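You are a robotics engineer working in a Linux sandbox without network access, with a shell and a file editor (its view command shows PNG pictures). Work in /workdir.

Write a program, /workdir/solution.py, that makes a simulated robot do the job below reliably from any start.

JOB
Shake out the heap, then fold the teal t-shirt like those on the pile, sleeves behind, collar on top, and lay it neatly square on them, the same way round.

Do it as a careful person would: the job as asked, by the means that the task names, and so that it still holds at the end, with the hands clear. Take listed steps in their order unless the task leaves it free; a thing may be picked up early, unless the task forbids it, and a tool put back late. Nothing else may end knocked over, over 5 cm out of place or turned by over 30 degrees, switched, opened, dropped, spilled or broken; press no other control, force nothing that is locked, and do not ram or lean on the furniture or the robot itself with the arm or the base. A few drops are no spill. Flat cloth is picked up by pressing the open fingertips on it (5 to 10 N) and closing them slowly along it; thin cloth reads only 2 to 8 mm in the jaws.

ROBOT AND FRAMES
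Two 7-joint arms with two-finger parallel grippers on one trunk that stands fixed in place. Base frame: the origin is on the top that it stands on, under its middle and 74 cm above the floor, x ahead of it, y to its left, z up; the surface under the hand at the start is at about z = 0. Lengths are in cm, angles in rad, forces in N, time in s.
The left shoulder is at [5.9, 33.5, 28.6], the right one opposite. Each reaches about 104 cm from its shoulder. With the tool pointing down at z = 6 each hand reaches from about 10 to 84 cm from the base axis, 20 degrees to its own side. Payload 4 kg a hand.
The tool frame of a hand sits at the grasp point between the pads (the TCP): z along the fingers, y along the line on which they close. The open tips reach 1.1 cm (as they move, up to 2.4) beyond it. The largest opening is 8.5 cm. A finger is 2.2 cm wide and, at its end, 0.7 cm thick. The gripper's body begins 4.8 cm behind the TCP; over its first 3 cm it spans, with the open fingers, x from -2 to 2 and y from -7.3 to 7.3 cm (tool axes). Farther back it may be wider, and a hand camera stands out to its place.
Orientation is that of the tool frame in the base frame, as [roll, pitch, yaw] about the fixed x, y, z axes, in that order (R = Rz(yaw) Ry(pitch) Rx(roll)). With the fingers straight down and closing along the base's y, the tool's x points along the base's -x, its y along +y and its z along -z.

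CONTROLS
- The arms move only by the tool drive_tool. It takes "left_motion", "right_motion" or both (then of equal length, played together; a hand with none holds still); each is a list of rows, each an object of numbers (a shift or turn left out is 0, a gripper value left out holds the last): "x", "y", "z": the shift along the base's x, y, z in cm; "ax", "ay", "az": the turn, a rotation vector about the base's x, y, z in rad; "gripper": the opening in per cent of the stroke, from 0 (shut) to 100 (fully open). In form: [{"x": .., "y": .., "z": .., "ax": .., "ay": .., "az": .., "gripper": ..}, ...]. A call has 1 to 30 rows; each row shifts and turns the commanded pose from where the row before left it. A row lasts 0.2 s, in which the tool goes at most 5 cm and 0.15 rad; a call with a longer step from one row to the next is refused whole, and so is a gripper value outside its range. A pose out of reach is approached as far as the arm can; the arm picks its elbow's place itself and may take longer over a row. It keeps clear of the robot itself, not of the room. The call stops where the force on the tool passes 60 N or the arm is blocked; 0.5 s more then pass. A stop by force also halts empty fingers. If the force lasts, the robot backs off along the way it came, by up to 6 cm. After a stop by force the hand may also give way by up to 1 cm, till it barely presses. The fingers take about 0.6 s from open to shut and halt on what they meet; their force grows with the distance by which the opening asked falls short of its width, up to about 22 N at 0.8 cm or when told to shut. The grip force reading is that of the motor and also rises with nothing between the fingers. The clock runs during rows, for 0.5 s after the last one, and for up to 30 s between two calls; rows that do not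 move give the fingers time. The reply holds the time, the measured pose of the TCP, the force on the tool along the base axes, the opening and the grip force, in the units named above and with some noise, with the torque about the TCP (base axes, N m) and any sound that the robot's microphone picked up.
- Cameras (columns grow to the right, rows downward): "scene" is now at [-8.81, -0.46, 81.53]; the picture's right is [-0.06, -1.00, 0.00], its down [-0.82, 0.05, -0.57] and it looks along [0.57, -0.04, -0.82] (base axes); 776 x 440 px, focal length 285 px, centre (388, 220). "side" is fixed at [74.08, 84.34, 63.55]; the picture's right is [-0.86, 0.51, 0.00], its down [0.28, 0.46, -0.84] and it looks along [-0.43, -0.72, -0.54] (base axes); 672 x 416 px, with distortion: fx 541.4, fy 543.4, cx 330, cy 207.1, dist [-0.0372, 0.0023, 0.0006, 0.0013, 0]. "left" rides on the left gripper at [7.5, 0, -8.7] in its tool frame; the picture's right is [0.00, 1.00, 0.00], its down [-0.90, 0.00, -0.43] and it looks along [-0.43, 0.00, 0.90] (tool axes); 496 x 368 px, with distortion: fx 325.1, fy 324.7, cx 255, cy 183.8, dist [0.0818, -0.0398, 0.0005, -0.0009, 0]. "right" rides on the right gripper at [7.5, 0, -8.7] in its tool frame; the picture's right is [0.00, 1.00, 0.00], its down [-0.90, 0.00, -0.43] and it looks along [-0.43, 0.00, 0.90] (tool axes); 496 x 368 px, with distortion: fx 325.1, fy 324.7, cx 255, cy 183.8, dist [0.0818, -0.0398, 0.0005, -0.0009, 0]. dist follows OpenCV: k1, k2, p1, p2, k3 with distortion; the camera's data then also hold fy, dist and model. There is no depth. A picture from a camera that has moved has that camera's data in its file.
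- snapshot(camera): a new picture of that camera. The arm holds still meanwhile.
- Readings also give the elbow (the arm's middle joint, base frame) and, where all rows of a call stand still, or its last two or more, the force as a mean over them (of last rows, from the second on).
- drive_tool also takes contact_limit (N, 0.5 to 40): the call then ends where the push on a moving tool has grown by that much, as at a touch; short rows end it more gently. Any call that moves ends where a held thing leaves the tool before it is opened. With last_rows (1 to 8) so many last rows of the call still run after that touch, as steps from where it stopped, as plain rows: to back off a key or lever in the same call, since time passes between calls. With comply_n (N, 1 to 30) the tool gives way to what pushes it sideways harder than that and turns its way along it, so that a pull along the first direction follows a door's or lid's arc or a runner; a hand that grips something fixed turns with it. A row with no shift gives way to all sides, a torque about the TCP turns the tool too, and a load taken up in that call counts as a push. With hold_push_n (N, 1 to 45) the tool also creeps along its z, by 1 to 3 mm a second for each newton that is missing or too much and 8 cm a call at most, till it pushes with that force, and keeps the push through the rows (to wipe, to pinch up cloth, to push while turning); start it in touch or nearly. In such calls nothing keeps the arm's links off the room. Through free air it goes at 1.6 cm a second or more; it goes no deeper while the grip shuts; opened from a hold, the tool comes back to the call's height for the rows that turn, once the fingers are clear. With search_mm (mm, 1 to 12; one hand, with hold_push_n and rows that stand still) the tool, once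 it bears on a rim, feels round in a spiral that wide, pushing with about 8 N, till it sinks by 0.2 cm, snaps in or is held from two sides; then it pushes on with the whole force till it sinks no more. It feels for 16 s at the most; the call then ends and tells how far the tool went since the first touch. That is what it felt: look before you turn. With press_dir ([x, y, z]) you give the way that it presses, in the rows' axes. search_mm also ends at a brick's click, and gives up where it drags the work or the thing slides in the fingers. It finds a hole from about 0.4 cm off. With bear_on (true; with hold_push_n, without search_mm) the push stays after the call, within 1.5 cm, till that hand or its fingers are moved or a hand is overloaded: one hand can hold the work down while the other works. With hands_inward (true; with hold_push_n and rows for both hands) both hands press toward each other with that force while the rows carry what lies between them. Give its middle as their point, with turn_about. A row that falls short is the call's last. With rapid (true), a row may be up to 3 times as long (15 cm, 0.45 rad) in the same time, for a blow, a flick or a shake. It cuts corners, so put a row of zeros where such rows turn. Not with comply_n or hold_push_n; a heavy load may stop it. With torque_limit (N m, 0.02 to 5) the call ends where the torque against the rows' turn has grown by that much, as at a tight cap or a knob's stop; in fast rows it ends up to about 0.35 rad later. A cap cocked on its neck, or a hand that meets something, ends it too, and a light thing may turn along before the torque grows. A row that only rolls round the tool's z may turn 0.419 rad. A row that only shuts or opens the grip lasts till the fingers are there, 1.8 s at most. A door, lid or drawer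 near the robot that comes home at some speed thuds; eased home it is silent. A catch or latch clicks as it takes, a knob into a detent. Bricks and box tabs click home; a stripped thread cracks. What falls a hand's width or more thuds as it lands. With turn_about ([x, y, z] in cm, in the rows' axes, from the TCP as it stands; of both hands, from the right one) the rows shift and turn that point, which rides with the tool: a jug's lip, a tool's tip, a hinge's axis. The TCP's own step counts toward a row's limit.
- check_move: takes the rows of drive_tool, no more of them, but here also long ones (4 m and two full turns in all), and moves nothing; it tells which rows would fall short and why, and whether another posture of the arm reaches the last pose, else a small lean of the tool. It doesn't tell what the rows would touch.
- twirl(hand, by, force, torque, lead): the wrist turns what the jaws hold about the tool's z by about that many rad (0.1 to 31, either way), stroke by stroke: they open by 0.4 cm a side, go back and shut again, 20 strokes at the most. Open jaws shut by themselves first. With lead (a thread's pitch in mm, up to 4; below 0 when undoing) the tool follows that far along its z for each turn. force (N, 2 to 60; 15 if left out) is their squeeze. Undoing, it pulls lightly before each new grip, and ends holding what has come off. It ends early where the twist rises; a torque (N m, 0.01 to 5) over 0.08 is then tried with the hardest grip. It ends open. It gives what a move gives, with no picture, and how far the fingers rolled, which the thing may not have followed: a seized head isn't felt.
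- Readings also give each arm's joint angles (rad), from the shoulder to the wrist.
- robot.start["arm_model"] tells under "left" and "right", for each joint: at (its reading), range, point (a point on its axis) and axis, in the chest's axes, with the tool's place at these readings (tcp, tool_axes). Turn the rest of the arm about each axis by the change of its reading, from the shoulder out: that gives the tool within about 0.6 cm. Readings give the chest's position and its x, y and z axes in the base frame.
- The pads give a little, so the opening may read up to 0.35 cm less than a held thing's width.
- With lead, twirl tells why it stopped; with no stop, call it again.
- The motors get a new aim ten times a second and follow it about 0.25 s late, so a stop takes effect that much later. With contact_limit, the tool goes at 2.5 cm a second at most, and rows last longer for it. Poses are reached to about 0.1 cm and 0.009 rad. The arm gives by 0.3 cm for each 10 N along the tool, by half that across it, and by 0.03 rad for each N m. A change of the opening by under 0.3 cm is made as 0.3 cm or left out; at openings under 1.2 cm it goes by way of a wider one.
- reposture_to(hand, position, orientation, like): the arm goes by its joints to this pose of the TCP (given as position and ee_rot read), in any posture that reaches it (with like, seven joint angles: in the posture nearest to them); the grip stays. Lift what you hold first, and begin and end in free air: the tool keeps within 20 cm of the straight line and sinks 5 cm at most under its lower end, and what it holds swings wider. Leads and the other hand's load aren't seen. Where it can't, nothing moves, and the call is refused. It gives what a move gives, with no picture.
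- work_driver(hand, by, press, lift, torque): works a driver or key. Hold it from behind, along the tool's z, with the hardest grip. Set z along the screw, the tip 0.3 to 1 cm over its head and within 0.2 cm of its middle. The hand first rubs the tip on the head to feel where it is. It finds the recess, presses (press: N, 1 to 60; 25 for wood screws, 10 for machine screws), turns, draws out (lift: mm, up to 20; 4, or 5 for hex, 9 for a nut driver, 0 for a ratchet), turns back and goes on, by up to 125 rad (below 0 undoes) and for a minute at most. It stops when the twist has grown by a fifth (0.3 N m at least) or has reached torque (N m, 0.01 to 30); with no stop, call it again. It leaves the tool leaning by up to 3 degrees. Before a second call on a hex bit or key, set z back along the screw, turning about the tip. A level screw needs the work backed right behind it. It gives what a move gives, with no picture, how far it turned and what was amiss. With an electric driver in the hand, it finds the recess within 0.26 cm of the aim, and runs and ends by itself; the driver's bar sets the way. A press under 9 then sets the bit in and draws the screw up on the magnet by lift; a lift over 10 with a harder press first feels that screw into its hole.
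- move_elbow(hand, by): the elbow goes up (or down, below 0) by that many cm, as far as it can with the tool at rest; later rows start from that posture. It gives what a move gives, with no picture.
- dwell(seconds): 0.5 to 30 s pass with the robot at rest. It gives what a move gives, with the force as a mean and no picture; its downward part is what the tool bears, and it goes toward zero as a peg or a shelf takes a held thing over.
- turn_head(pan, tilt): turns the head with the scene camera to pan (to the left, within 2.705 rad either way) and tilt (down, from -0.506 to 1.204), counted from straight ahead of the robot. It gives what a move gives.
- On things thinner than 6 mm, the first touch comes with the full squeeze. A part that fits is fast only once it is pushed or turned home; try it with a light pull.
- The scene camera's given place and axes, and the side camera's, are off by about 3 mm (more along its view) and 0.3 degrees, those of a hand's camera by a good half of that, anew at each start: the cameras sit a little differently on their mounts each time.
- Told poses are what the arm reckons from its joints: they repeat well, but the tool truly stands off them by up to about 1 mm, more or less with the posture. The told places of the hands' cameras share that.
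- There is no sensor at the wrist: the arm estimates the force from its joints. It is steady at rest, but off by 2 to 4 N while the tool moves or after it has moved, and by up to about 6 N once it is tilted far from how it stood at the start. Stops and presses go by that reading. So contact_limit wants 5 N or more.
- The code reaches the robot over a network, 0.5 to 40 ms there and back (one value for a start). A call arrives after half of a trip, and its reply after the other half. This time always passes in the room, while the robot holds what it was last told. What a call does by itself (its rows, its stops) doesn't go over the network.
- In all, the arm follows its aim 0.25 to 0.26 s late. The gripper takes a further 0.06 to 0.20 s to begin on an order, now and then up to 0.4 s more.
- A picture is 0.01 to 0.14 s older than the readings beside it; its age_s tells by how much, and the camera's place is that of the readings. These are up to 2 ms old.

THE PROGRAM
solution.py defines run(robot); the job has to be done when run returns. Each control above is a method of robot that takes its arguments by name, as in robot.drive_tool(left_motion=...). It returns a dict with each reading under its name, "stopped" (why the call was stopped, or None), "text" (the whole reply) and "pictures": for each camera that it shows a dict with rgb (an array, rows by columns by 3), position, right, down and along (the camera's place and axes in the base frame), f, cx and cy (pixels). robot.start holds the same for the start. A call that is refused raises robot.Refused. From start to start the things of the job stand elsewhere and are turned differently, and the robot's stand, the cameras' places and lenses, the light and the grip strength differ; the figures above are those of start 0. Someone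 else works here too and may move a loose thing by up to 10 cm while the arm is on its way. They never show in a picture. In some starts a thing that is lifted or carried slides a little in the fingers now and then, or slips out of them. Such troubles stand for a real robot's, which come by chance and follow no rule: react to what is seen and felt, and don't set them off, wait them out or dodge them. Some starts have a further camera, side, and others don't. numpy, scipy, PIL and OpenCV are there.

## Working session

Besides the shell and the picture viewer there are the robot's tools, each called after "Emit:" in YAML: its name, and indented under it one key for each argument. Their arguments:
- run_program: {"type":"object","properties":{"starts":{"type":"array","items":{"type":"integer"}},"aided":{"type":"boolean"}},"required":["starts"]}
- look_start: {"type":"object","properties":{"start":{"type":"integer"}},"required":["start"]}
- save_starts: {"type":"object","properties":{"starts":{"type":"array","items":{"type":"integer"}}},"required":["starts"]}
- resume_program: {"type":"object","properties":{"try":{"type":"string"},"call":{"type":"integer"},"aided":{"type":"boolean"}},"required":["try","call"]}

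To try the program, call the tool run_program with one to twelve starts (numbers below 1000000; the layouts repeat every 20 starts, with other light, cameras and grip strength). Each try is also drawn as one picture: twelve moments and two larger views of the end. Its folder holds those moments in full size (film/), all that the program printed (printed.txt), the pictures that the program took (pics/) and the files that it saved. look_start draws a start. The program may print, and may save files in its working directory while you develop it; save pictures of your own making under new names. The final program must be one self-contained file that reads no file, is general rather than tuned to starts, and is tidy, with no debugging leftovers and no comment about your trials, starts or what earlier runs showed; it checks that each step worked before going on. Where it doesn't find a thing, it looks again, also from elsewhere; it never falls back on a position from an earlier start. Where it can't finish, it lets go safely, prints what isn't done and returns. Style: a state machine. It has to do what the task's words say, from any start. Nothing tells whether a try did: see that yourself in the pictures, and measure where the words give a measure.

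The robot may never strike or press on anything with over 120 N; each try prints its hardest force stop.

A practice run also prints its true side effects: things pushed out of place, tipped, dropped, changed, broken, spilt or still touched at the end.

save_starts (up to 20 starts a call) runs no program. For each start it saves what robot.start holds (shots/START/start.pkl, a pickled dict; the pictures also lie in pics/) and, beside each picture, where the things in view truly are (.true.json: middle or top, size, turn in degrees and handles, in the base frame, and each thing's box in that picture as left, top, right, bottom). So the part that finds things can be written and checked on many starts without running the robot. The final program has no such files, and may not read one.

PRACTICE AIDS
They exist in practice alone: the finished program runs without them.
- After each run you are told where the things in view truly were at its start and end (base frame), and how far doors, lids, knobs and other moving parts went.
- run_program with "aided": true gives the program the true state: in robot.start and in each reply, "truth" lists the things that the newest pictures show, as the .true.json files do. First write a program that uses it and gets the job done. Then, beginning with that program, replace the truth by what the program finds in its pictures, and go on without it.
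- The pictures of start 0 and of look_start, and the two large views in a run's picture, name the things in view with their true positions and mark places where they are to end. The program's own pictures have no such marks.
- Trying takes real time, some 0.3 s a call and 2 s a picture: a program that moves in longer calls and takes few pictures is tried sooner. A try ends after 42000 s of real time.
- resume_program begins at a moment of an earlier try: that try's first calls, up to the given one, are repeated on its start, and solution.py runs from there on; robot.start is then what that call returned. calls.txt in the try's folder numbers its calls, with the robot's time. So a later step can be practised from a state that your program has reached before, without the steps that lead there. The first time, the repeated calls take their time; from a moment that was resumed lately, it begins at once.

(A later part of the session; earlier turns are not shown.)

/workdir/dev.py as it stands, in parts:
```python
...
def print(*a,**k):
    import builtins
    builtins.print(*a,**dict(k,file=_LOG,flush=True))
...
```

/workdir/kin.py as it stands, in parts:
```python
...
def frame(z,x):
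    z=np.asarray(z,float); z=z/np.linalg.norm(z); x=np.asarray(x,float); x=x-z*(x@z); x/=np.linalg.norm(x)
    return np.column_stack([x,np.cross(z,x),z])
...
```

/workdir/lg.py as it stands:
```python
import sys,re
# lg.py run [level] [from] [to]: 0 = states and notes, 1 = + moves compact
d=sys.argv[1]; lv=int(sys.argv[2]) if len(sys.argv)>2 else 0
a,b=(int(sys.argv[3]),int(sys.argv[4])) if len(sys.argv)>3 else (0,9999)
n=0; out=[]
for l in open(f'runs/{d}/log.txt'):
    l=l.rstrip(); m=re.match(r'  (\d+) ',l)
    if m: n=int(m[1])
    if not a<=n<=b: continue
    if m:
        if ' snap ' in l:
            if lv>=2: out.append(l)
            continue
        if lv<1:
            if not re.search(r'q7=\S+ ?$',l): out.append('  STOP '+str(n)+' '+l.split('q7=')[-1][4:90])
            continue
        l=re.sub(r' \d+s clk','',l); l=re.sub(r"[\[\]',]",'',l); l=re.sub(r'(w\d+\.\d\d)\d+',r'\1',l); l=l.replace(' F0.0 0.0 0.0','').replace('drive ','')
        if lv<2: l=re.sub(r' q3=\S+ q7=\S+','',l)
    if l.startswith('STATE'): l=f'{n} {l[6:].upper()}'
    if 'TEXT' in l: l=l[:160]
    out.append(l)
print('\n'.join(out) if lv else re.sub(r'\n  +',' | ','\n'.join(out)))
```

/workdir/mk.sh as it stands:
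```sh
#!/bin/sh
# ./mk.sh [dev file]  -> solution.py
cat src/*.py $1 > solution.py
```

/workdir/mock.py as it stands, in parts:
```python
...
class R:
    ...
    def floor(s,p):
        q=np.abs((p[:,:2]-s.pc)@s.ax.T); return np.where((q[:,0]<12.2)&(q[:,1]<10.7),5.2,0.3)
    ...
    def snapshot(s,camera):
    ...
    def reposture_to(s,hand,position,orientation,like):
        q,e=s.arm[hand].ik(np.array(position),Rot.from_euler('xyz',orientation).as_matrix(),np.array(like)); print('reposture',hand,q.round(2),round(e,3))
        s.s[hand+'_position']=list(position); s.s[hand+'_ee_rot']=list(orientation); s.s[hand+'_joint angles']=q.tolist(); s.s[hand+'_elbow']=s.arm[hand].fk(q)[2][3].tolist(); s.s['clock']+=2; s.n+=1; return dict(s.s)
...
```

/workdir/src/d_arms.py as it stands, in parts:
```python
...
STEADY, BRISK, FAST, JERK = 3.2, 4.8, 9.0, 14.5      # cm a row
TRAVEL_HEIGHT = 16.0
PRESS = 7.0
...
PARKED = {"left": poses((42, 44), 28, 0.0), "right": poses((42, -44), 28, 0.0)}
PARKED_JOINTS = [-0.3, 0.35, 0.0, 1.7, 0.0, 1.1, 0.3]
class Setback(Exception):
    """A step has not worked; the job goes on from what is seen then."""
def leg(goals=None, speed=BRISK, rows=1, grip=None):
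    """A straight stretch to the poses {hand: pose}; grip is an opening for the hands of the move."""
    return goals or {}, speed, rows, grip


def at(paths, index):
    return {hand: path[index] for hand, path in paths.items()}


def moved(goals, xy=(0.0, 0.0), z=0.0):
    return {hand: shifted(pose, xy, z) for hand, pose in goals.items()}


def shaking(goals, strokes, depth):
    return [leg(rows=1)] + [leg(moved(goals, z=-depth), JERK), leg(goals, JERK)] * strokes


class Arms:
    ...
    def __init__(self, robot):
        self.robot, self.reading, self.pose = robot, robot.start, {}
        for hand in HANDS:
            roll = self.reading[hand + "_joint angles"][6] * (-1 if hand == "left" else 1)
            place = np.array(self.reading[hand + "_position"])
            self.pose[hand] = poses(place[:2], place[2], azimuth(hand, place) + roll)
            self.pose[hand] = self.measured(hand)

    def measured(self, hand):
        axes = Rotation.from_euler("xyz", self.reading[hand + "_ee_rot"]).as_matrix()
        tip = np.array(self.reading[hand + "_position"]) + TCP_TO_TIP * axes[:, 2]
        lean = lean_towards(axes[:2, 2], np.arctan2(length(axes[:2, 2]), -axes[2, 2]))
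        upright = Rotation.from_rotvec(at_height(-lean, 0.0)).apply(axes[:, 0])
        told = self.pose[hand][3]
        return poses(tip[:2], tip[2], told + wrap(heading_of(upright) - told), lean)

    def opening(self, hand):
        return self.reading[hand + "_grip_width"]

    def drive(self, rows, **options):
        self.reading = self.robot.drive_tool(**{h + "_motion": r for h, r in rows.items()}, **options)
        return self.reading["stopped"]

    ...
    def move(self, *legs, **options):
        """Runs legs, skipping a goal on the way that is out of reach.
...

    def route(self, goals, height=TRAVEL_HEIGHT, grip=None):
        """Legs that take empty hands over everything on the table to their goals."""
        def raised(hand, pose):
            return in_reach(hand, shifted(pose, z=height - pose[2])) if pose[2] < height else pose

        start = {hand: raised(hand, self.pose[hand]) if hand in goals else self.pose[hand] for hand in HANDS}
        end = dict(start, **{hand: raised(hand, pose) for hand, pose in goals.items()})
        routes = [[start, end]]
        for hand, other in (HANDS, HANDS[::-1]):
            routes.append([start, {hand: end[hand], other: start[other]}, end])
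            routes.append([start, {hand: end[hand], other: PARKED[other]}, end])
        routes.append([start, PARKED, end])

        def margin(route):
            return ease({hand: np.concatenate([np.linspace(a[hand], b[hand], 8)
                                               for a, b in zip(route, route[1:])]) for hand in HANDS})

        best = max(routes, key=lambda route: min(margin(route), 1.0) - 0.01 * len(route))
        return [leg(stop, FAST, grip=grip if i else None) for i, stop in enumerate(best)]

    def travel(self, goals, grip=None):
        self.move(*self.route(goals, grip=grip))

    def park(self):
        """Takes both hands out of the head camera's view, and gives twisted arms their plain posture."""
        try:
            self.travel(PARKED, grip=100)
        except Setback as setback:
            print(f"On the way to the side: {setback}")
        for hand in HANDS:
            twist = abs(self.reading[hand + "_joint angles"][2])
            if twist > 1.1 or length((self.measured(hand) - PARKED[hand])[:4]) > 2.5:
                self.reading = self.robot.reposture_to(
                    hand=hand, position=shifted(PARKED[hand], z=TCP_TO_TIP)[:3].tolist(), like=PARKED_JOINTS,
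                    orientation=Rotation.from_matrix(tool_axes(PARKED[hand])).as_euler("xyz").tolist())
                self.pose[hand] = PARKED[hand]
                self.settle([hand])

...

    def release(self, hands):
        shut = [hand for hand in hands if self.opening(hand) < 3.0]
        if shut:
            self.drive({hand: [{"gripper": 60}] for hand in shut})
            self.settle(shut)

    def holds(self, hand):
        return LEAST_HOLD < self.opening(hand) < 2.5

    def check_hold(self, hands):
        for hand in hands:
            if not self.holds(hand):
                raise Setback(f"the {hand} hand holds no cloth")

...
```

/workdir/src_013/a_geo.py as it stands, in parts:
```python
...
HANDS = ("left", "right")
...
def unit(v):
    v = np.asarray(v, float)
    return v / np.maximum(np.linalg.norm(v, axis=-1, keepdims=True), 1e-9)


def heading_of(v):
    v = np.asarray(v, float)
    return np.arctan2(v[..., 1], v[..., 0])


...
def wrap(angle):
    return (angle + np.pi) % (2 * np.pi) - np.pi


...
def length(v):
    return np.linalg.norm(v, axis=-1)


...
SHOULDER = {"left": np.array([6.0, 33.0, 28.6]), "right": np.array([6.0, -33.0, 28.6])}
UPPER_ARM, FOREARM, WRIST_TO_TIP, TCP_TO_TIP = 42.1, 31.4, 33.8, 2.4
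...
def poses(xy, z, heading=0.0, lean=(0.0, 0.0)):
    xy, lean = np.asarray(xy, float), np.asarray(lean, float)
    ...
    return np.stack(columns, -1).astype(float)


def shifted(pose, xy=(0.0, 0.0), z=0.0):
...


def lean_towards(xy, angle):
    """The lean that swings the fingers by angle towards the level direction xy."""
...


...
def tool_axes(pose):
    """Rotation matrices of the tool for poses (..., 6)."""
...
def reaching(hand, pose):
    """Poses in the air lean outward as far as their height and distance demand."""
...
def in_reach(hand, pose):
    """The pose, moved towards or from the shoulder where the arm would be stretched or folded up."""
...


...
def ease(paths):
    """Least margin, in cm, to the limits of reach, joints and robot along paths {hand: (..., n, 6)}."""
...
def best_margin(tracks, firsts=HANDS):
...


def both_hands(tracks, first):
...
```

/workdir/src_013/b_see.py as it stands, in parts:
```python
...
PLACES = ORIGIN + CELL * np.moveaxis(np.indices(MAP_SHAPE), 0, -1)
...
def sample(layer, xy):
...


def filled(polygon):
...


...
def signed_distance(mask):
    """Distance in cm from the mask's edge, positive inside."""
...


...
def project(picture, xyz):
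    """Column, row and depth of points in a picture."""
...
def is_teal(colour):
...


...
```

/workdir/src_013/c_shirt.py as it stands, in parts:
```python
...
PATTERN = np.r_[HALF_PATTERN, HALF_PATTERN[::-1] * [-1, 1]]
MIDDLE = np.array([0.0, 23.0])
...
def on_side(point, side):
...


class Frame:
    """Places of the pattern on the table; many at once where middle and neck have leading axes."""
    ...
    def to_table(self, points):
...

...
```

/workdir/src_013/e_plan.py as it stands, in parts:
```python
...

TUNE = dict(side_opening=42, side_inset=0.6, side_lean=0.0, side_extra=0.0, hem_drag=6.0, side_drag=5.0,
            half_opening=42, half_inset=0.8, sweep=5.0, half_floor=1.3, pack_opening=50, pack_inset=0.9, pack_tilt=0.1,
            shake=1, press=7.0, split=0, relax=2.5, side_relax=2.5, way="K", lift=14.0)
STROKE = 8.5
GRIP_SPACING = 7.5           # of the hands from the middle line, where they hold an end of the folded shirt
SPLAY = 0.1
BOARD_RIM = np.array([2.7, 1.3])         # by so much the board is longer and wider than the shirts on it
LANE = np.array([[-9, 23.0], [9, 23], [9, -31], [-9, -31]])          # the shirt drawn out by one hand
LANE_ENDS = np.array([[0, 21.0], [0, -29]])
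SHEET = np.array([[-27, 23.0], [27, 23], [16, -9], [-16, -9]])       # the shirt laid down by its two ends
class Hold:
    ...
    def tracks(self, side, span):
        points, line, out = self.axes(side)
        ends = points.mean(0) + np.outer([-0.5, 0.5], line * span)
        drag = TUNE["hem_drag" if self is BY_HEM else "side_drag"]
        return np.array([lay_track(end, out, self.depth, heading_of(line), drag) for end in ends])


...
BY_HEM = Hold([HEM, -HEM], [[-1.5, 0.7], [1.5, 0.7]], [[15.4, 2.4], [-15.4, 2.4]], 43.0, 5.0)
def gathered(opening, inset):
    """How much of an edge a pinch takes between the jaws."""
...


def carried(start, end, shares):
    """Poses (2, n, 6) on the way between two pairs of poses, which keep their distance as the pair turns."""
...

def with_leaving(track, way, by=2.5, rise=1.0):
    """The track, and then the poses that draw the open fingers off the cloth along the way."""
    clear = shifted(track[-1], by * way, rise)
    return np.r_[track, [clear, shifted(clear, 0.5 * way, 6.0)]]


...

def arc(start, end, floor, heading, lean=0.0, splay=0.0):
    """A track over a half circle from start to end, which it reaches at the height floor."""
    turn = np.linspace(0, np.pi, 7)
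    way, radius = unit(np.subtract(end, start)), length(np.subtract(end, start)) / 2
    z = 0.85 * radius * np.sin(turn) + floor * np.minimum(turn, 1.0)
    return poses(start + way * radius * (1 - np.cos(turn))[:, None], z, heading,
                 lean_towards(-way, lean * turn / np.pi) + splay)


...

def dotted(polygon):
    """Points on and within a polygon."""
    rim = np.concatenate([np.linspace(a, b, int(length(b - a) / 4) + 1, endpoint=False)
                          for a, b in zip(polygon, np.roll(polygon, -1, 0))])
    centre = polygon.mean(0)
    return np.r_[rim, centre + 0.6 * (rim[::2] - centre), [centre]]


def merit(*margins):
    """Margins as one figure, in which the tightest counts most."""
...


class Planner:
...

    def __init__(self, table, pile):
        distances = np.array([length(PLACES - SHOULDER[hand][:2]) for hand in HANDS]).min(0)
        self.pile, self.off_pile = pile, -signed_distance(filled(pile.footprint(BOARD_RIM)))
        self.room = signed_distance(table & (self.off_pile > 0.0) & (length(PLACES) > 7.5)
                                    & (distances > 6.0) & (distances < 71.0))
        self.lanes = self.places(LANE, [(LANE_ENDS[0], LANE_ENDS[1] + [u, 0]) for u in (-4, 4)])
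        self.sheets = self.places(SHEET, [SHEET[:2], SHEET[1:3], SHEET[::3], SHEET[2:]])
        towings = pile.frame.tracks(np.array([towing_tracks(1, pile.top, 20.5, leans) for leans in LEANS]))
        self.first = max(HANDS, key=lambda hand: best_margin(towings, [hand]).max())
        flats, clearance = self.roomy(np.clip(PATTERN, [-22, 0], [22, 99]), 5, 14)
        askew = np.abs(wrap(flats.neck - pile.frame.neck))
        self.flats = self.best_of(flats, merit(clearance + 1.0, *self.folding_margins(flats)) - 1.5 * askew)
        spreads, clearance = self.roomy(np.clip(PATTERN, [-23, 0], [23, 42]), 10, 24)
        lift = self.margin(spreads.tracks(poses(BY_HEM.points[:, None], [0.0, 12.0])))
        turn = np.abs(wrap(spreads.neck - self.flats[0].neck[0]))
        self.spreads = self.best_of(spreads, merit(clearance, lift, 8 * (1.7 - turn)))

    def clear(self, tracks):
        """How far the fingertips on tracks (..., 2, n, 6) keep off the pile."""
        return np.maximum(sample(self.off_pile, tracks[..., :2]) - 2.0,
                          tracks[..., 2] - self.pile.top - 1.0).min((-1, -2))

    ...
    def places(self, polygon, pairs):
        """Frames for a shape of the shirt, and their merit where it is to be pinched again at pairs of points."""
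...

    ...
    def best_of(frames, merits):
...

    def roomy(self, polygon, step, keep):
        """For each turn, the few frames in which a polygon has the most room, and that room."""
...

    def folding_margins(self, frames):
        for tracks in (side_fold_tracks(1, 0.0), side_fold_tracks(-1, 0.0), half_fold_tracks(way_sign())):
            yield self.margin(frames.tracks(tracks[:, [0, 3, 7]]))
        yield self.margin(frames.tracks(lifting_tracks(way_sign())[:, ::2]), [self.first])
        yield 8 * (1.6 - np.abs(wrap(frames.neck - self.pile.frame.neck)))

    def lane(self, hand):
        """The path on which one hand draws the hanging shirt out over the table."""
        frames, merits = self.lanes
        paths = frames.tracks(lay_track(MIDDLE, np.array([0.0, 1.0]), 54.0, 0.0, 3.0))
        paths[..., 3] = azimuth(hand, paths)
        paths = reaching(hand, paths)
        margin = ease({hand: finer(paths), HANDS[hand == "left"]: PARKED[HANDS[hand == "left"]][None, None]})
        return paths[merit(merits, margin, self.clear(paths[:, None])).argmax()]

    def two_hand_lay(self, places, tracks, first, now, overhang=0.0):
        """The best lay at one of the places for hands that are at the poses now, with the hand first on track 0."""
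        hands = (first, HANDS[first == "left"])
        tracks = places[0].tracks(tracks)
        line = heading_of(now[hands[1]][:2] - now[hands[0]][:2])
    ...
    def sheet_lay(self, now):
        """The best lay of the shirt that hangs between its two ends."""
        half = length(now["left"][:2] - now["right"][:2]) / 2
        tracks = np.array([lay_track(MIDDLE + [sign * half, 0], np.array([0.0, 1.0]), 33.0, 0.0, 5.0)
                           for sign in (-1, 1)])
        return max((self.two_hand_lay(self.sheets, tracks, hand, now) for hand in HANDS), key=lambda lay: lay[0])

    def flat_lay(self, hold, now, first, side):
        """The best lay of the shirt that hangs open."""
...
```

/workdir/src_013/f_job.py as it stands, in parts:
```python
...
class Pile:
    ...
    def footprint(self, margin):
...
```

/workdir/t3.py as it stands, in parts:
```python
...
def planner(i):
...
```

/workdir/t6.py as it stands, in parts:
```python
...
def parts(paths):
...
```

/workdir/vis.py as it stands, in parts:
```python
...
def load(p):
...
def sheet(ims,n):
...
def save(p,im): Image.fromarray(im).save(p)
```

View /workdir/v/a.png

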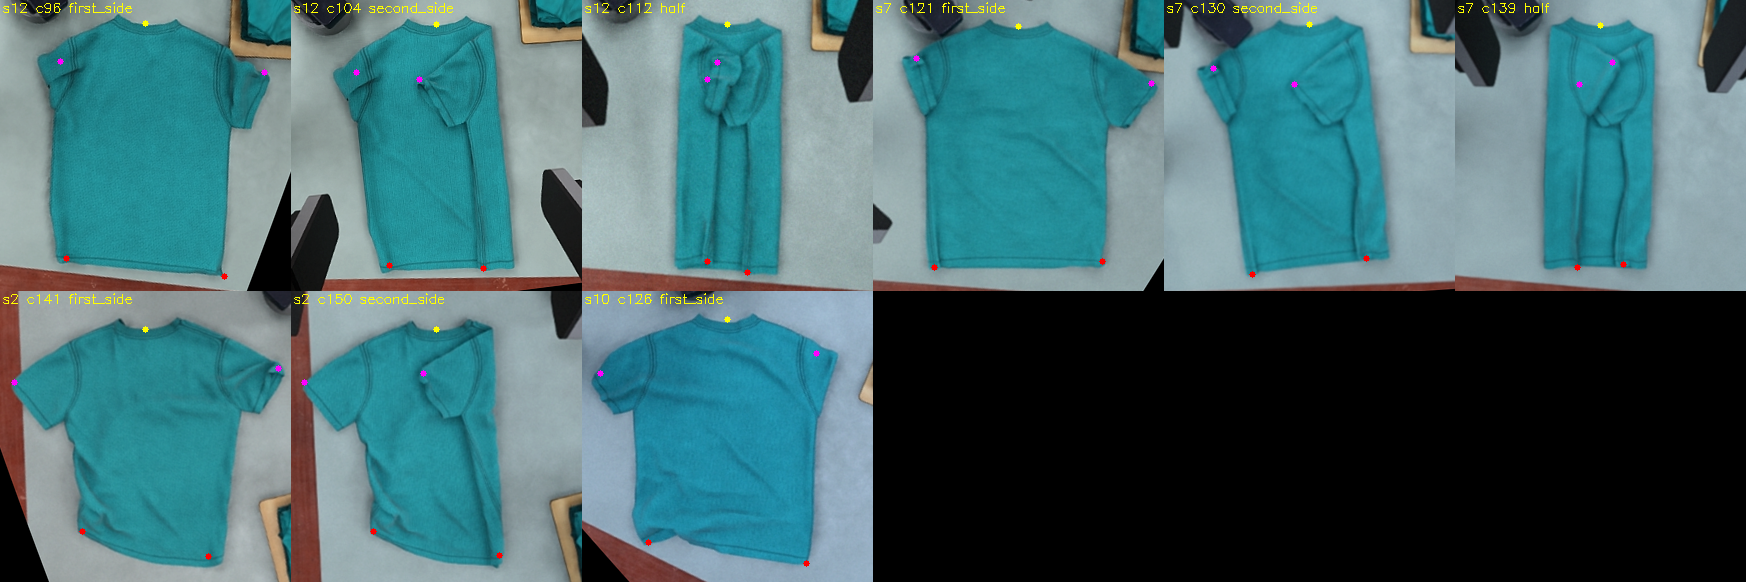

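```bash
cd /workdir && python3 lg.py 013_start10 2 119 135 | grep -v snap | sed -E 's/sides .*frame/ /; s/fits \[[^]]*\]//g' | cut -c1-170 | head -16; python3 lg.py 013_start7 2 119 141 | grep -v snap| sed -E 's/sides .*frame/ /; s/fits \[[^]]*\]//g' | cut -c1-170 | grep -E 'flat|ease|^   +\[|^  1[34]'; cat t7.py t6.py | cut -c1-220; python3 - <<'E'
import pickle,glob,numpy as np,cv2,runpy
from vis import save,sheet
S=runpy.run_path('solution.py'); ims=[]
for f in ('runs/013_start11/snap_094_left.pkl','runs/013_start5/snap_079_left.pkl','runs/013_start1/snap_104_right.pkl','runs/013_start0/snap_096_right.pkl'):
    f=glob.glob(f[:-8].rsplit('_',1)[0]+'_*.pkl')[0]; c=list(pickle.load(open(f,'rb'))['pictures'].values())[0]
    im=np.clip(c['rgb']*1.8,0,255).astype(np.uint8).copy()
    cam=dict(c,position=np.array([7.5,0,-8.7]),right=[0,1,0],down=[-.902,0,-.432],along=[-.432,0,.902])
    for s in (1,-1):
        for x,y in ((1.1,4.6),(0.4,4.27),(-0.4,4.27)):
            for z in (1.1,0.6,0,-0.6,-1.2):
                u,v,_=S['project'](cam,np.array([x,s*y,z])); cv2.circle(im,(int(u),int(v)),2,(255,0,0),-1)
    ims.append(im[180:])
save('v/a.png',sheet(ims,2))
E
```

```text
  119 201.2 6  l23.0 19.2 4.1 w3.78 F-0.1 1.1 -0.4 q3=-1.5 q7=-1.8 r53.3 5.3 3.4 w3.86 F1.8 0.4 -1.1 q3=-0.2 q7=1.9
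      TEXT ['left hand out of reach, approached as far as the arm can: row 1 (row 1: joint 4 at its end (1 is at the shoulder); short by 1.4 cm and 0.017 rad)']
  120 202.9 6  l25.1 22.6 10.4 w3.78 F1.0 0.1 0.3 q3=-1.7 q7=-1.5 r54.6 7.9 10.4 w3.86 F1.8 1.2 -0.6 q3=-0.2 q7=1.9
120 INSPECT
  121 206.5 10 rapid l42.0 43.9 30.4 w8.5 F0.5 1.0 0.7 q3=-1.9 q7=-0.7 r42.0 -43.9 30.4 w8.5 F1.7 0.6 -0.1 q3=0.6 q7=0.4
  122 212.6 repos 0 hand positi like orient l42.0 44.0 30.4 w8.5 F0.0 0.9 -1.0 q3=-0.0 q7=0.3 r42.1 -43.9 30.4 w8.5 F2.0 0.7 -0.2 q3=0.6 q7=0.4
  shirt area 1603 long 54.6
   [30.8, -3.8] 160.6
   [31.0, -3.6] 159.3
  flat? False w 33.8 hem 4.1 [44.3, 44.0, 45.3, 44.5] cr 1.7 m [-0.2, -0.3, -2.9, 4.3, 9.6]
   [30.8, -3.8] 160.6
  DEV: late, fold now
124 FOLD_FIRST_SIDE
  125 216.0 7 rapid l30.4 5.0 58.9 w8.5 F-0.5 2.0 -0.7 q3=-0.5 q7=0.5 r42.0 -44.0 30.3 w8.5 F2.4 0.6 -0.3 q3=0.6 q7=0.4
  shirt area 1650 long 55.5
    [30.8, -3.9] 159.9
   [29.7, -3.7] 137.3
   [29.6, -4.0] 139.5
  flat? False w 34.8 hem 0.2 [41.2, 47.2, 47.1, 45.7] cr 0.4 m [1.3, 3.7, -3.5, 1.2, 11.5]
   [29.7, -3.7] 137.3
    [29.4, -4.1] 139.2
  ease 5.0
    [29.4, -4.1] 139.2
  ease 1.1
  131 279.7 11 rapid l4.4 -10.4 3.2 w3.56 F0.4 0.7 2.3 q3=-0.1 q7=-1.0 r35.7 -31.3 3.3 w3.52 F-0.2 -0.1 -0.4 q3=-0.7 q7=-1.8
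  132 280.4 1 hold_p press_ l4.4 -10.4 3.0 w3.56 F0.0 0.2 2.8 q3=-0.1 q7=-1.0 r35.8 -31.2 3.0 w3.52 F-1.1 0.0 -0.1 q3=-0.7 q7=-1.8
  133 292.1 6  l4.4 -10.3 3.3 w0.4 F0.0 0.2 2.3 q3=-0.1 q7=-1.0 r35.8 -31.2 3.1 w0.28 F-0.1 0.9 0.4 q3=-0.7 q7=-1.8
  134 294.9 11  l18.1 5.4 3.9 w0.4 F-0.5 0.5 3.2 q3=-0.1 q7=-0.5 r43.4 -22.4 3.9 w0.28 F-2.4 -0.1 -0.9 q3=-0.7 q7=-1.8
  137 297.4 7  l21.6 9.6 10.4 w3.2 F0.3 0.3 0.7 q3=-0.2 q7=-0.4 r47.1 -18.2 10.4 w3.28 F0.2 -1.7 -2.2 q3=-0.9 q7=-1.7
  138 299.7 5 rapid l26.5 -1.6 47.1 w8.52 F1.8 1.6 0.8 q3=-0.3 q7=-0.4 r42.0 -44.0 30.6 w8.48 F-1.0 -0.2 -0.8 q3=-1.5 q7=-0.3
    [29.6, -3.9] 138.6
  ease -4.2
  140 303.0 15 rapid l41.3 -24.9 18.1 w3.6 F-5.5 13.7 -4.9 q3=-0.4 q7=1.1 r46.4 -33.1 26.3 w3.52 F6.0 -13.4 5.5 q3=-1.4 q7=-0.4
  141 305.1 6 rapid l41.3 -25.7 15.8 w3.64 F-5.7 2.7 2.0 q3=0.3 q7=1.3 r46.4 -32.6 26.1 w3.52 F5.1 -1.2 -0.8 q3=-1.4 q7=-0.4
from t3 import *
import pickle,glob
def load_job(run,n,layout):
    v=pickle.load(open(glob.glob(f'runs/{run}/view_{n:02d}*')[0],'rb'))
    J=Job.__new__(Job); J.planner,J.pile=planner(layout); J.shirt=v['shirt']; J.matcher=M
    J.view=View([],0); J.view.seen=v['seen']; J.view.colour=v['colour']+1.; J.arms=Arms.__new__(Arms); return J,v
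M=Matcher()
if __name__=='__main__':
    J,v=load_job('mock_3_1',2,3); J.face=1
    flat=M.fit(J.shirt,v['seen'],True)[0]; fit=min([flat]+M.fit(J.shirt,v['seen'],False),key=lambda f:f.cost)
    print(fit.overlap,fit.frame.middle,np.degrees(fit.frame.neck),fit.fold,[ (J.corner(fit,p,6.5),fit.cover(p),fit.beyond_fold(p)) for p in (HEM,-HEM)], v['T']['own_corners'])
    print(J.plan_hang(fit,BY_HEM))
from t3 import *
def parts(paths):
    bodies=[];out={}
    for hand, path in paths.items():
        axes = tool_axes(path); wrist = path[..., :3] - WRIST_TO_TIP * axes[..., 2]; elbow = elbow_for(hand, wrist)
        span = length(wrist - SHOULDER[hand]); fore = np.einsum("...i,...ij->...j", unit(wrist - elbow), axes)
        bend, roll = np.arccos(np.clip(fore[..., 2], -1, 1)), heading_of(fore); body = arm_spheres(hand, path, elbow); bodies.append(body)
        o = np.minimum(length(wrist[..., :2] - SHOULDER[hand][:2]), length(path[..., :2] - SHOULDER[hand][:2]))
        for k,v in dict(near=span-24.6,far=2*(72.5-span),bend=25*(2-bend),out=o-17,roll=15*(2.95-np.abs(np.unwrap(roll))),mast=gap_between(body[..., 4:, :], MAST),own=gap_between(body[..., 15:, :], body[..., :4, :])-1).i
    if len(bodies)==2: out['arms']=gap_between(*bodies)-2
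    return {k:np.round(v,1).tolist() for k,v in out.items() if v.min()<1}
if __name__=='__main__':
  for i in (3,0,2,13,5):
    P,pile=planner(i); print(i,pile.middle,round(np.degrees(pile.collar)))
    for l in (0.6,0.8,1.0):
        m,paths=both_hands(stacking_tracks(pile,l),P.first); print('  ',l,round(m,1),parts(paths))
  print({h:p.round(1).tolist() for h,p in paths.items()})
```

View /workdir/v/a.png

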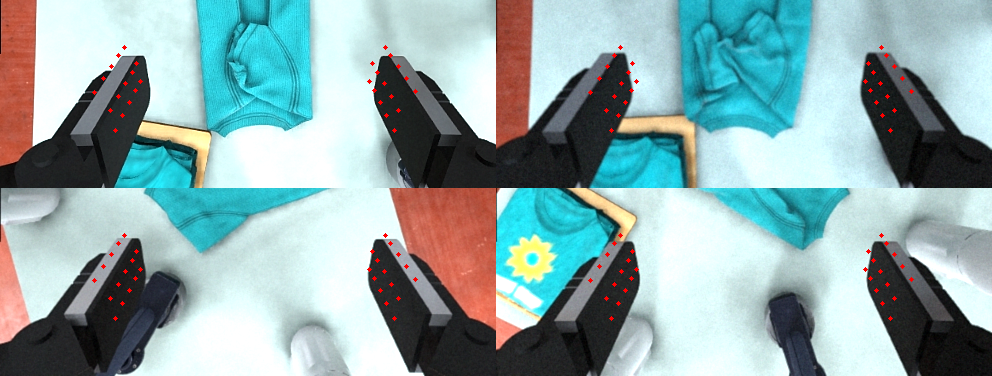

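```bash
cd /workdir && for i in 0 1 2 4 5 7 9 10 11 12; do awk -v i=$i '/^STATE (smooth|spread)/{s=$2} /^  lay /{l=$0} /^  first/{f=f" "$NF} /^  flat\?/{print "s" i, substr(s,1,2), f, l, $0; f=""}' runs/013_start$i/log.txt | sed 's/,//g; s/  */ /g' | cut -c1-170; done; cat t3.py | cut -c1-240; cat t11.py | cut -c1-240
```

```text
s0 sp 0.5 0.8 lay 0.5 [39.0 1.0] 210.0 flat? False w 34.3 hem 2.0 [42.7 44.0 44.3 43.5] cr 6.0 m [1.9 7.6 -2.7 1.2 0.3]
s0 sm lay 0.5 [39.0 1.0] 210.0 flat? False w 34.3 hem 2.0 [42.7 43.9 44.3 43.5] cr 6.3 m [2.3 7.9 -2.4 1.2 0.3]
s1 sp 0.6 0.3 lay 0.6 [39.0 1.0] 210.0 flat? False w 30.7 hem 4.1 [44.8 45.4 43.2 43.0] cr 3.2 m [6.7 9.1 -0.1 1.2 0.7]
s1 sm -1.0 -6.6 lay -1.0 [41.0 1.0] 135.0 flat? True w 34.0 hem 1.4 [46.1 47.0 45.8 44.1] cr 0.2 m [5.1 4.5 0.1 1.2 11.6]
s2 sp -5.1 -2.8 0.6 1.2 lay 0.6 [39.0 1.0] 210.0 flat? False w 28.0 hem 5.6 [45.7 46.4 46.3 45.5] cr 1.7 m [4.3 10.4 3.5 1.2 2.4]
s4 sm -3.5 -5.5 lay -3.5 [41.0 1.0] 225.0 flat? False w 31.5 hem 1.2 [44.8 46.0 46.4 45.5] cr 3.1 m [8.9 -4.4 -8.3 1.2 2.1]
s4 sm lay -3.5 [41.0 1.0] 225.0 flat? False w 31.7 hem 1.4 [44.7 45.8 45.9 45.3] cr 2.9 m [8.9 -4.4 -8.6 1.2 2.1]
s5 sm -0.8 -6.6 lay -0.8 [41.0 1.0] 135.0 flat? True w 34.1 hem 0.3 [46.1 47.0 45.3 44.4] cr 1.1 m [7.8 4.0 -0.4 1.3 12.8]
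s7 sp -6.6 -1.9 -0.1 -4.0 lay -0.1 [31.0 -7.0] 140.0 flat? False w 34.8 hem 0.2 [41.2 47.2 47.1 45.7] cr 0.4 m [1.3 3.7 -3.5 1.2 11.5]
s9 sp -6.7 -0.6 0.2 -3.5 lay 0.2 [41.0 5.0] 130.0 flat? False w 33.0 hem 0.3 [44.1 44.7 43.6 43.1] cr 2.2 m [5.9 5.2 2.0 1.3 12.2]
s10 sm -1.4 -6.6 lay -1.4 [39.0 -1.0] 135.0 flat? False w 34.3 hem 0.9 [41.5 42.3 42.9 41.8] cr 0.0 m [9.4 8.4 -0.0 1.2 12.7]
s10 sm -1.3 -6.7 lay -1.3 [39.0 -1.0] 135.0 flat? False w 34.5 hem 0.6 [40.6 41.4 41.6 40.6] cr 0.0 m [7.6 6.1 2.7 1.3 12.5]
s10 sm -1.3 -6.5 lay -1.3 [39.0 -1.0] 135.0 flat? False w 34.0 hem 1.8 [40.4 41.0 41.6 40.7] cr 0.1 m [8.7 8.2 0.9 1.2 12.7]
s10 sp -2.9 0.6 lay -2.9 [31.0 -3.0] 160.0 flat? False w 33.8 hem 4.1 [44.3 44.0 45.3 44.5] cr 1.7 m [-0.2 -0.3 -2.9 4.3 9.6]
s11 sm -1.2 -6.4 lay -1.2 [41.0 1.0] 135.0 flat? True w 35.1 hem 1.2 [45.2 45.6 46.8 45.8] cr 0.1 m [5.7 6.6 0.5 1.3 10.8]
s12 sp 0.1 0.7 lay 0.1 [39.0 3.0] 210.0 flat? False w 31.0 hem 2.8 [41.5 42.1 42.9 42.3] cr 3.8 m [5.4 8.4 0.3 1.2 2.5]
s12 sm -1.7 -6.7 lay -1.7 [39.0 -1.0] 135.0 flat? True w 32.6 hem 1.6 [46.1 47.1 47.7 46.4] cr 0.6 m [2.4 4.0 -1.7 1.2 12.1]
import runpy,json,sys,numpy as np,os,time
os.system('./mk.sh'); globals().update({k:v for k,v in runpy.run_path('solution.py').items() if not k.startswith('__')})
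def planner(i):
    T=json.load(open(f'shots/{i}/pics/000_scene.true.json'))['things']
    pile=Pile(np.array(T[1]['centre'][:2]),np.radians(T[1]['yaw']+90),np.array([22.9,20.4]),4.3,None)
    table=np.array([[81,-7],[23,-63],[-65,26],[-7,82.]]) if i==6 else np.array([[83,10],[-5,-78],[-65,-18],[23,70.]])
    return Planner(filled(table),pile),pile
if __name__=='__main__':
  for i in (3,0):
    t=time.time(); P,pile=planner(i); print('start',i,round(time.time()-t,1),'s',len(P.flat_merit),'best flat',P.flat_merit.max().round(1))
    for first in HANDS:
        for side in (1,-1):
            out=[]
            for hl in (90,-90):
                for hr in (90,-90):
                    now={'left':reaching('left',poses((44,16),56,np.radians(hl))),'right':reaching('right',poses((44,-16),56,np.radians(hr)))}
                    m,paths,b=P.two_hand_lay(P.flats,spreading_tracks(side),P.flat_merit,first,now)
                    out.append(f'{m:5.1f} {np.degrees(P.flats.neck[b]):3.0f} {P.flats.middle[b]}')
            print(first,side,' | '.join(out))
from t6 import *
for way in 'KF':
  TUNE['way']=way
  for i in (3,0,2,13,5,17,6):
    t=time.time(); P,pile=planner(i); fr,me=P.flats; f=Frame(fr.middle[0],fr.neck[0])
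    best=max(((lambda r:(min(r[0],1)-.5*sum(l),r[0],l,r[1]))(both_hands(pile.frame.tracks(towing_tracks(way_sign(),pile.top,21,l)),P.first)) for l in LEANS),key=lambda o:o[0])
    print(way,i,round(time.time()-t,1),'s',pile.middle,P.first,'flat',f.middle,round(np.degrees(f.neck)),me[0].round(1),np.round(list(P.folding_margins(f)),1),'tow',best[1].round(1),best[2],parts(best[3]) if best[1]<0 else '')
```

```bash
cd /workdir && python3 - <<'E'
import re
def sub(s,a,b,new):
    i=s.index(a); j=s.index(b,i); return s[:i]+new+s[j:]
def rep(s,a,b):
    assert s.count(a)==1,(a,s.count(a)); return s.replace(a,b)
# ---------------- arms
s=open('src/d_arms.py').read()
s=sub(s,"    def park(self):","    def release(self",'''    def twisted(self, hand):
        return abs(self.reading[hand + "_joint angles"][2]) > 0.9

    def park(self):
        """Takes both hands out of the head camera's view, and gives twisted arms their plain posture."""
        try:
            self.travel(PARKED, grip=100)
        except Setback as setback:
            print(f"On the way to the side: {setback}")
        for hand in HANDS:
            if self.twisted(hand) or length((self.measured(hand) - PARKED[hand])[:4]) > 2.5:
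                self.reading = self.robot.reposture_to(
                    hand=hand, position=shifted(PARKED[hand], z=TCP_TO_TIP)[:3].tolist(), like=PARKED_JOINTS,
                    orientation=Rotation.from_matrix(tool_axes(PARKED[hand])).as_euler("xyz").tolist())
                self.pose[hand] = PARKED[hand]
                self.settle([hand])

    def approach(self, goals, opening, hover):
        """Brings the open fingertips to hover over the goals."""
        above = moved(goals, z=hover)
        everyone = dict(PARKED, **{hand: in_reach(hand, pose) for hand, pose in moved(above, z=4.0).items()})
        self.move(*self.route(everyone, grip=opening), leg(everyone, FAST), leg(above, 2.1))

    def pinch(self, hands, opening, hover):
        """Presses the hovering fingertips on the cloth and closes them slowly.

        The closing rows sway by a trifle, as a row at rest would wait for the fingers."""
        rows = [{"z": 0.0}] * int(TUNE["settle"] + 3.5 * hover)
        rows += [{"x": 0.08 * (-1) ** i, "gripper": float(max(opening * (1 - i / TUNE["closing"]), 0))}
                 for i in range(1, TUNE["closing"] + 3)]
        stopped = self.drive({hand: rows for hand in hands}, hold_push_n=PRESS, press_dir=[0, 0, -1])
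        self.settle(hands)
        for hand in hands:
            self.pose[hand][2] -= 0.25
        if stopped:
            raise Setback(stopped)
        if not all(map(self.holds, hands)):
            self.drive({hand: [{"gripper": 0.0}] for hand in hands})
        self.check_hold(hands)

    def follow(self, paths, speeds, opening):
        """Takes held cloth along the last stretches of paths, lets go of it and draws the fingers off."""
        self.move(*[leg(at(paths, i - len(speeds) - 2), speed) for i, speed in enumerate(speeds)])
        self.check_hold(paths)
        off, up = ({hand: in_reach(hand, path[i]) for hand, path in paths.items()} for i in (-2, -1))
        self.move(leg(at(paths, -3), grip=opening), leg(off, 1.5), leg(up), leg(self.lifted(up), grip=100))
        self.shed(paths)

    @staticmethod
    def lifted(goals, height=TRAVEL_HEIGHT):
        return {hand: in_reach(hand, shifted(pose, z=max(height - pose[2], 0.0))) for hand, pose in goals.items()}

    def snagged(self, hand):
        """Whether cloth covers an open fingertip."""
        picture = self.robot.snapshot(camera=hand)["pictures"][hand]
        pose = self.measured(hand)
        spots = np.array(list(itertools.product([0.5, 0.9], [-4.4, 4.4], [-3.6, -3.0, -2.4])))
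        column, row, _ = project(picture, pose[:3] + spots @ tool_axes(pose).T)
        colour = cv2.blur(picture["rgb"], (3, 3))[row.astype(int), column.astype(int)].astype(float)
        return np.count_nonzero(is_teal(colour) & (colour[:, 1] > 40)) >= 3

    def shed(self, hands):
        """Shakes off cloth that has caught on the open fingers."""
        for height in (26.0, 36.0, 46.0):
            caught = {hand: self.pose[hand] for hand in hands if self.snagged(hand)}
            if not caught:
                return
            print("Cloth has caught on a finger.")
            high = {hand: reaching(hand, pose) for hand, pose in self.lifted(caught, height).items()}
            self.move(leg(high), *shaking(high, 2, 10.0))

''')
s=sub(s,"    def release(self","    def holds(self",'''    def release(self, hands):
        """Opens the hands where they are and lifts them off the cloth."""
        shut = [hand for hand in hands if self.opening(hand) < 3.0]
        if shut:
            self.drive({hand: [{"gripper": 50}] for hand in shut})
            self.settle(shut)
            self.move(leg(self.lifted({hand: self.pose[hand] for hand in shut}, 8.0)),
                      leg(self.lifted({hand: self.pose[hand] for hand in shut}), rows=2, grip=100))
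            self.shed(shut)

''')
s=sub(s,"        def raised(hand, pose):","        routes = [[start, end]]",'''        start = dict(self.pose, **self.lifted({hand: self.pose[hand] for hand in goals}))
        end = dict(start, **self.lifted(goals))
''')
s=rep(s,"def route(self, goals, height=TRAVEL_HEIGHT, grip=None):","def route(self, goals, grip=None):")
s=rep(s,'''        return {hand: in_reach(hand, shifted(pose, z=max(height - pose[2], 0.0))) for hand, pose in goals.items()}
''','''        return {hand: in_reach(hand, shifted(pose, z=height - pose[2])) if pose[2] < height else pose
                for hand, pose in goals.items()}
''')
open('src/d_arms.py','w').write(s)
# ---------------- plan
s=open('src/e_plan.py').read()
s=sub(s,"TUNE = dict(","STROKE = 8.5",'''TUNE = dict(side_opening=42, side_inset=0.6, hem_drag=6.0, side_drag=5.0, half_opening=42, half_inset=0.8,
            sweep=5.0, pack_opening=62, pack_inset=1.5, pack_tilt=0.1, relax=2.5, side_relax=2.5,
            settle=3, closing=5, onward=1.0, inward=1.0, hem_tilt=0.0)
''')
s=sub(s,"        return np.array([lay_track(end, out","\n\nBY_SIDE",'''        return np.array([lay_track(end, out, self.depth, heading_of(line), drag, sign * line)
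                         for sign, end in zip((1, -1), ends)])
''')
s=sub(s,"def with_leaving(","def arc(",'''def with_leaving(track, off, rise, up=(0.0, 0.0)):
    """The track, and then the poses that draw the open fingers off the cloth and up, with these level shifts."""
    clear = shifted(track[-1], off, rise)
    return np.r_[track, [clear, shifted(clear, up, 6.0)]]


def lay_track(end, way, depth, heading, drag, inward=(0.0, 0.0)):
    """Lays cloth that hangs depth below the hand along the way, so that the hand ends at end.

    The hand leaves inward, which frees a finger that has got between the two plies."""
    back = np.array([depth + drag, depth + drag, 0.5 * depth + 0.7 * drag, 5.0, 0.0])
    z = np.array([depth + 5.0, depth + 1.0, 0.5 * depth, 3.5, 1.0])
    inward = TUNE["inward"] * np.asarray(inward)
    return with_leaving(poses(end - back[:, None] * way, z, heading), TUNE["onward"] * way + inward, 1.5, inward)


''')
s=sub(s,"def arc(","def dotted(",'''def arc(start, end, floor, heading, lean=(0.0, 0.0)):
    """A track over a half circle from start to end, which it reaches at the height floor."""
    turn = np.linspace(0, np.pi, 7)
    way, radius = unit(np.subtract(end, start)), length(np.subtract(end, start)) / 2
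    z = 0.85 * radius * np.sin(turn) + floor * np.minimum(turn, 1.0)
    return poses(start + way * radius * (1 - np.cos(turn))[:, None], z, heading, lean)


def side_fold_tracks(side, starts=None, creases=(10.3, 10.3)):
    """Folds one side, with its sleeve, over onto the back."""
    starts = on_side([[16.4, 1.5], [22.0, 35.0]], side) if starts is None else starts
    tracks = []
    for start, crease in zip(starts, creases):
        held = side * start[0] - gathered(TUNE["side_opening"], 0.0)
        tracks.append(with_leaving(arc(start, [side * (2 * crease - held), start[1]], 1.3, np.pi / 2),
                                   [-side * TUNE["sweep"], 0.0], 0.5))
    return np.array(tracks)


def half_fold_tracks(hem=(-1.0, -1.0), crease=22.0, spacing=8.7):
    """Folds the hem up to the shoulders."""
    inset, held = TUNE["half_inset"], gathered(TUNE["half_opening"], TUNE["half_inset"])
    return np.array([with_leaving(
        arc([side * spacing, edge + inset], [side * spacing, 2 * crease - edge - held], 1.8, 0.0,
            lean_towards([-side, 0], SPLAY)), [0.0, 2.5], 0.3) for side, edge in zip((1, -1), hem)])


def pair(along, z, lean=0.0):
    """Tracks of both hands on an end of the folded shirt; along and lean may differ between the hands."""
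    along, lean = (np.broadcast_to(values, (2, len(z))) for values in (along, lean))
    return np.array([poses(np.c_[np.full(len(z), side * GRIP_SPACING), along[i]], z, 0.0,
                           lean_towards([-side, 0], SPLAY) + lean_towards([0, 1.0], lean[i]))
                     for i, side in enumerate((1, -1))])


def lifting_tracks(fold=(22.0, 22.0)):
    """Lifts the folded shirt by its fold till it hangs."""
    along = np.array(fold)[:, None] + TUNE["pack_inset"] + [0.0, 1.0, 2.0, 1.0]
    return pair(along, [0.0, 5.0, 15.0, 27.0], TUNE["pack_tilt"] * np.array([1, 1, 0, 0]))


def stacking_tracks(top, end, leans):
    """Lays the hanging folded shirt from the collar end of a pile that is top high, till the hands are at end."""
    along = np.r_[-7.0, end * np.array([0.0, 0.36, 0.68, 0.86, 1.0])]
    z = top + np.array([20.7, 18.0, 14.0, 7.5, 4.0, 2.2])
    tracks = pair(along, z, np.outer(leans, [0.0, 0.2, 0.6, 1.0, 1.0, 1.0]))
    return np.array([with_leaving(track, [0.0, 2.5], 1.0) for track in tracks])


LEANS = list(itertools.product((0.0, 0.3, 0.55), repeat=2))


''')
s=sub(s,"    def __init__(self, table, pile):","    def clear(self",'''    def __init__(self, table, pile):
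        distances = np.array([length(PLACES - SHOULDER[hand][:2]) for hand in HANDS]).min(0)
        self.pile, self.off_pile = pile, -signed_distance(filled(pile.footprint(BOARD_RIM)))
        self.on_table = signed_distance(table)
        self.room = signed_distance(table & ~filled(pile.footprint(1.3)) & (length(PLACES) > 7.5)
                                    & (distances > 6.0) & (distances < 71.0))
        self.lanes = self.places(LANE, [(LANE_ENDS[0], LANE_ENDS[1] + [u, 0]) for u in (-4, 4)])
        self.sheets = self.places(SHEET, [SHEET[:2], SHEET[1:3], SHEET[::3], SHEET[2:]])
        stackings = pile.frame.tracks(np.array([stacking_tracks(pile.top, 19.5, leans) for leans in LEANS]))
        self.first = max(HANDS, key=lambda hand: best_margin(stackings, [hand]).max())
        flats, clearance = self.roomy(np.clip(PATTERN, [-22, 0], [22, 99]) * [1, 1.03] - [0, 0.5], 5, 24)
        askew = np.abs(wrap(flats.neck - pile.frame.neck))
        lay = self.margin(flats.tracks(BY_HEM.tracks(1, 34.0)[:, [0, 4]]))
        self.flats = self.best_of(flats, merit(clearance + 1.0, lay + 2.0, *self.folding_margins(flats)) - 1.5 * askew)
        spreads, clearance = self.roomy(np.clip(PATTERN, [-23, 0], [23, 42]), 10, 24)
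        lift = self.margin(spreads.tracks(poses(BY_HEM.points[:, None], [0.0, 12.0])))
        turn = np.abs(wrap(spreads.neck - self.flats[0].neck[0]))
        self.spreads = self.best_of(spreads, merit(clearance, lift, 8 * (1.7 - turn)))

''')
s=sub(s,"    def folding_margins(","    def lane(self",'''    def folding_margins(self, frames):
        """The margins of the folds, and of taking the folded shirt to the pile."""
        for tracks in (side_fold_tracks(1), side_fold_tracks(-1), half_fold_tracks()):
            yield self.margin(frames.tracks(tracks[:, [0, 3, 6]]))
        yield self.margin(frames.tracks(lifting_tracks()[:, ::3]), [self.first])
        yield 8 * (1.6 - np.abs(wrap(frames.neck - self.pile.frame.neck)))

    def stacking(self, frame, fold, end):
        """The margin and the paths that take the folded shirt by its fold and lay it on the pile."""
        lifting, options = frame.tracks(lifting_tracks(fold)), []
        for leans in LEANS:
            laying = self.pile.frame.tracks(stacking_tracks(self.pile.top, end, leans))
            laying[..., 3] = lifting[0, 0, 3] + wrap(laying[0, 0, 3] - lifting[0, 0, 3])
            between = carried(lifting[:, -1], laying[:, 0], [0.33, 0.67])
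            margin, paths = both_hands(np.concatenate([lifting, between, laying], 1), self.first)
            options.append((min(margin, 1.0) - 0.5 * sum(leans), margin, paths))
        return max(options, key=lambda option: option[0])[1:]

''')
s=rep(s,"        return paths[merit(merits, margin, self.clear(paths[:, None])).argmax()]",
"""        inland = sample(self.on_table, paths[:, 0, :2]) - 4.0
        return paths[merit(merits, margin, inland, self.clear(paths[:, None])).argmax()]""")
s=rep(s,'''lay_track(MIDDLE + [sign * half, 0], np.array([0.0, 1.0]), 33.0, 0.0, 5.0)''','''lay_track(MIDDLE + [sign * half, 0], np.array([0.0, 1.0]), 33.0, 0.0, 5.0, [-sign, 0])''')
open('src/e_plan.py','w').write(s)
E
cat > t15.py <<'E'
from t6 import *
for i in ([int(a) for a in sys.argv[1].split(',')] if len(sys.argv)>1 else range(20)):
    t=time.time(); P,pile=planner(i); t=time.time()-t; out=[]
    for first in HANDS:
      for side in (1,-1):
        best=None
        for hl in (90,-90):
          for hr in (90,-90):
            now={'left':reaching('left',poses((44,17),50,np.radians(hl))),'right':reaching('right',poses((44,-17),50,np.radians(hr)))}
            r=P.flat_lay(BY_HEM,now,first,side)
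            if best is None or r[0]>best[0]: best=r
        if first=='left': out.append(best)
    m,paths,b=max(out,key=lambda r:r[0]); f=Frame(P.flats[0].middle[b],P.flats[0].neck[b]); sm,sp=P.stacking(f,(22,22),19.5)
    poly=dotted(np.clip(PATTERN,[-22,0],[22,99])*[1,1.03]-[0,.5])
    print(i,f'{t:.1f}s',pile.middle,round(np.degrees(wrap(pile.collar))),'H',np.round([o[0] for o in out],1),f.middle,round(np.degrees(f.neck)),'ease',ease(paths).round(1),'room',sample(P.room,f.to_table(poly)).min().round(1),'edge',sample(P.on_table,f.to_table(poly)).min().round(1),np.round(list(P.folding_margins(f)),1),'stack',sm.round(1),parts(sp).keys() if sm<0 else '')
E
python3 t15.py 2>&1 | cut -c1-200
```

```text
0 6.5s [29.4 42.2] -48 H [-1.2 -6. ] [39.  1.] 135 ease 3.2 room 1.3 edge 1.3 [ 8.5  4.7  2.1  1.3 12.4] stack 1.2 
1 6.4s [29.7 41. ] -47 H [-1.5 -6. ] [39.  1.] 130 ease 4.2 room -0.1 edge -0.1 [ 8.6  3.4  1.3  1.3 12.4] stack 1.2 
2 6.4s [29.  41.2] -32 H [-1.6 -6.1] [39.  1.] 135 ease 3.2 room -0.1 edge 1.3 [ 6.2  4.7  3.2  1.3 11. ] stack 1.2 
3 6.4s [29.  39.8] -52 H [-1.4 -6. ] [39.  1.] 130 ease 4.2 room -0.1 edge -0.1 [ 8.7  3.4  1.6  1.3 12.5] stack 1.2 
4 6.7s [31.2 39.4] -33 H [-1.8 -6.1] [37. -1.] 130 ease 4.1 room -0.1 edge -0.1 [ 6.2  2.4  3.3  1.3 10.4] stack 1.2 
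5 6.6s [27.7 41.2] -41 H [-1.5 -6.1] [39.  1.] 135 ease 3.2 room 0.8 edge 1.3 [ 8.3  4.7  1.3  1.3 12.2] stack 1.2 
6 5.7s [ 51.5 -11. ] -116 H [-8.1 -6.1] [33. 11.] 55 ease -2.8 room -2.7 edge -2.7 [ 0.9 -4.   0.4  0.2 11.5] stack -0.7 dict_keys(['lnear', 'arms'])
7 6.7s [30.2 38.3] -48 H [-2.1 -6.1] [35. -3.] 130 ease 2.3 room -0.1 edge -0.1 [ 6.8  1.9  2.1  1.2 12.5] stack 1.2 
8 6.5s [27.7 41.4] -36 H [-1.4 -6.1] [39.  1.] 135 ease 3.2 room 1.2 edge 1.3 [ 7.5  4.7  1.8  1.3 11.5] stack 1.2 
9 6.5s [27.9 43.5] -46 H [-0.9 -6.3] [41.  5.] 130 ease 3.8 room 0.6 edge 1.3 [ 5.9  4.8  2.7  1.3 12.2] stack 1.2 
10 6.9s [30.4 40.3] -41 H [-1.7 -6.1] [37. -1.] 130 ease 4.1 room -0.1 edge -0.1 [ 6.8  2.4  2.4  1.3 11.5] stack 1.2 
11 6.4s [29.3 40.3] -53 H [-1.4 -6. ] [39.  1.] 130 ease 4.2 room -0.1 edge -0.1 [ 8.9  3.4  1.9  1.3 12.4] stack 1.2 
12 6.3s [29.2 39.7] -41 H [-1.8 -6.1] [41.  1.] 135 ease 3.6 room -0.1 edge -0.1 [ 6.7  6.5  0.3  1.3 12.2] stack 1.2 
13 6.4s [35.4 36.3] -54 H [-2.5 -6.2] [37. -3.] 130 ease 3.9 room -1.5 edge -1.5 [ 3.9  3.5  0.8  1.3 12.2] stack 1.2 
14 6.5s [31.4 40.4] -48 H [-1.6 -6.1] [37. -1.] 130 ease 4.1 room -0.1 edge -0.1 [ 7.6  2.4  1.8  1.3 12.5] stack 0.9 
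15 6.6s [29.8 41.3] -52 H [-1.3 -6. ] [39.  1.] 130 ease 4.2 room -0.1 edge -0.1 [ 9.4  3.4  2.3  1.3 12.5] stack 1.2 
16 6.5s [33.3 36.3] -36 H [-2.7 -6.3] [37. -3.] 130 ease 3.9 room -1.6 edge -1.5 [ 4.6  3.5  0.8  1.3 10.8] stack 1.2 
17 6.6s [27.1 42.9] -46 H [-0.8 -6.3] [41.  5.] 130 ease 3.8 room 0.6 edge 1.3 [ 5.9  4.8  2.8  1.3 12.2] stack 1.2 
18 6.5s [29.1 40.5] -44 H [-1.6 -6.1] [41.  1.] 135 ease 3.6 room -0.1 edge -0.1 [ 6.7  6.5  0.5  1.3 12.7] stack 1.2 
19 5.1s [29.8 38.7] -37 H [-2.  -6.2] [39. -1.] 135 ease 3.3 room -0.4 edge -0.1 [ 6.2  5.6  1.5  1.3 11.7] stack 1.2 
```

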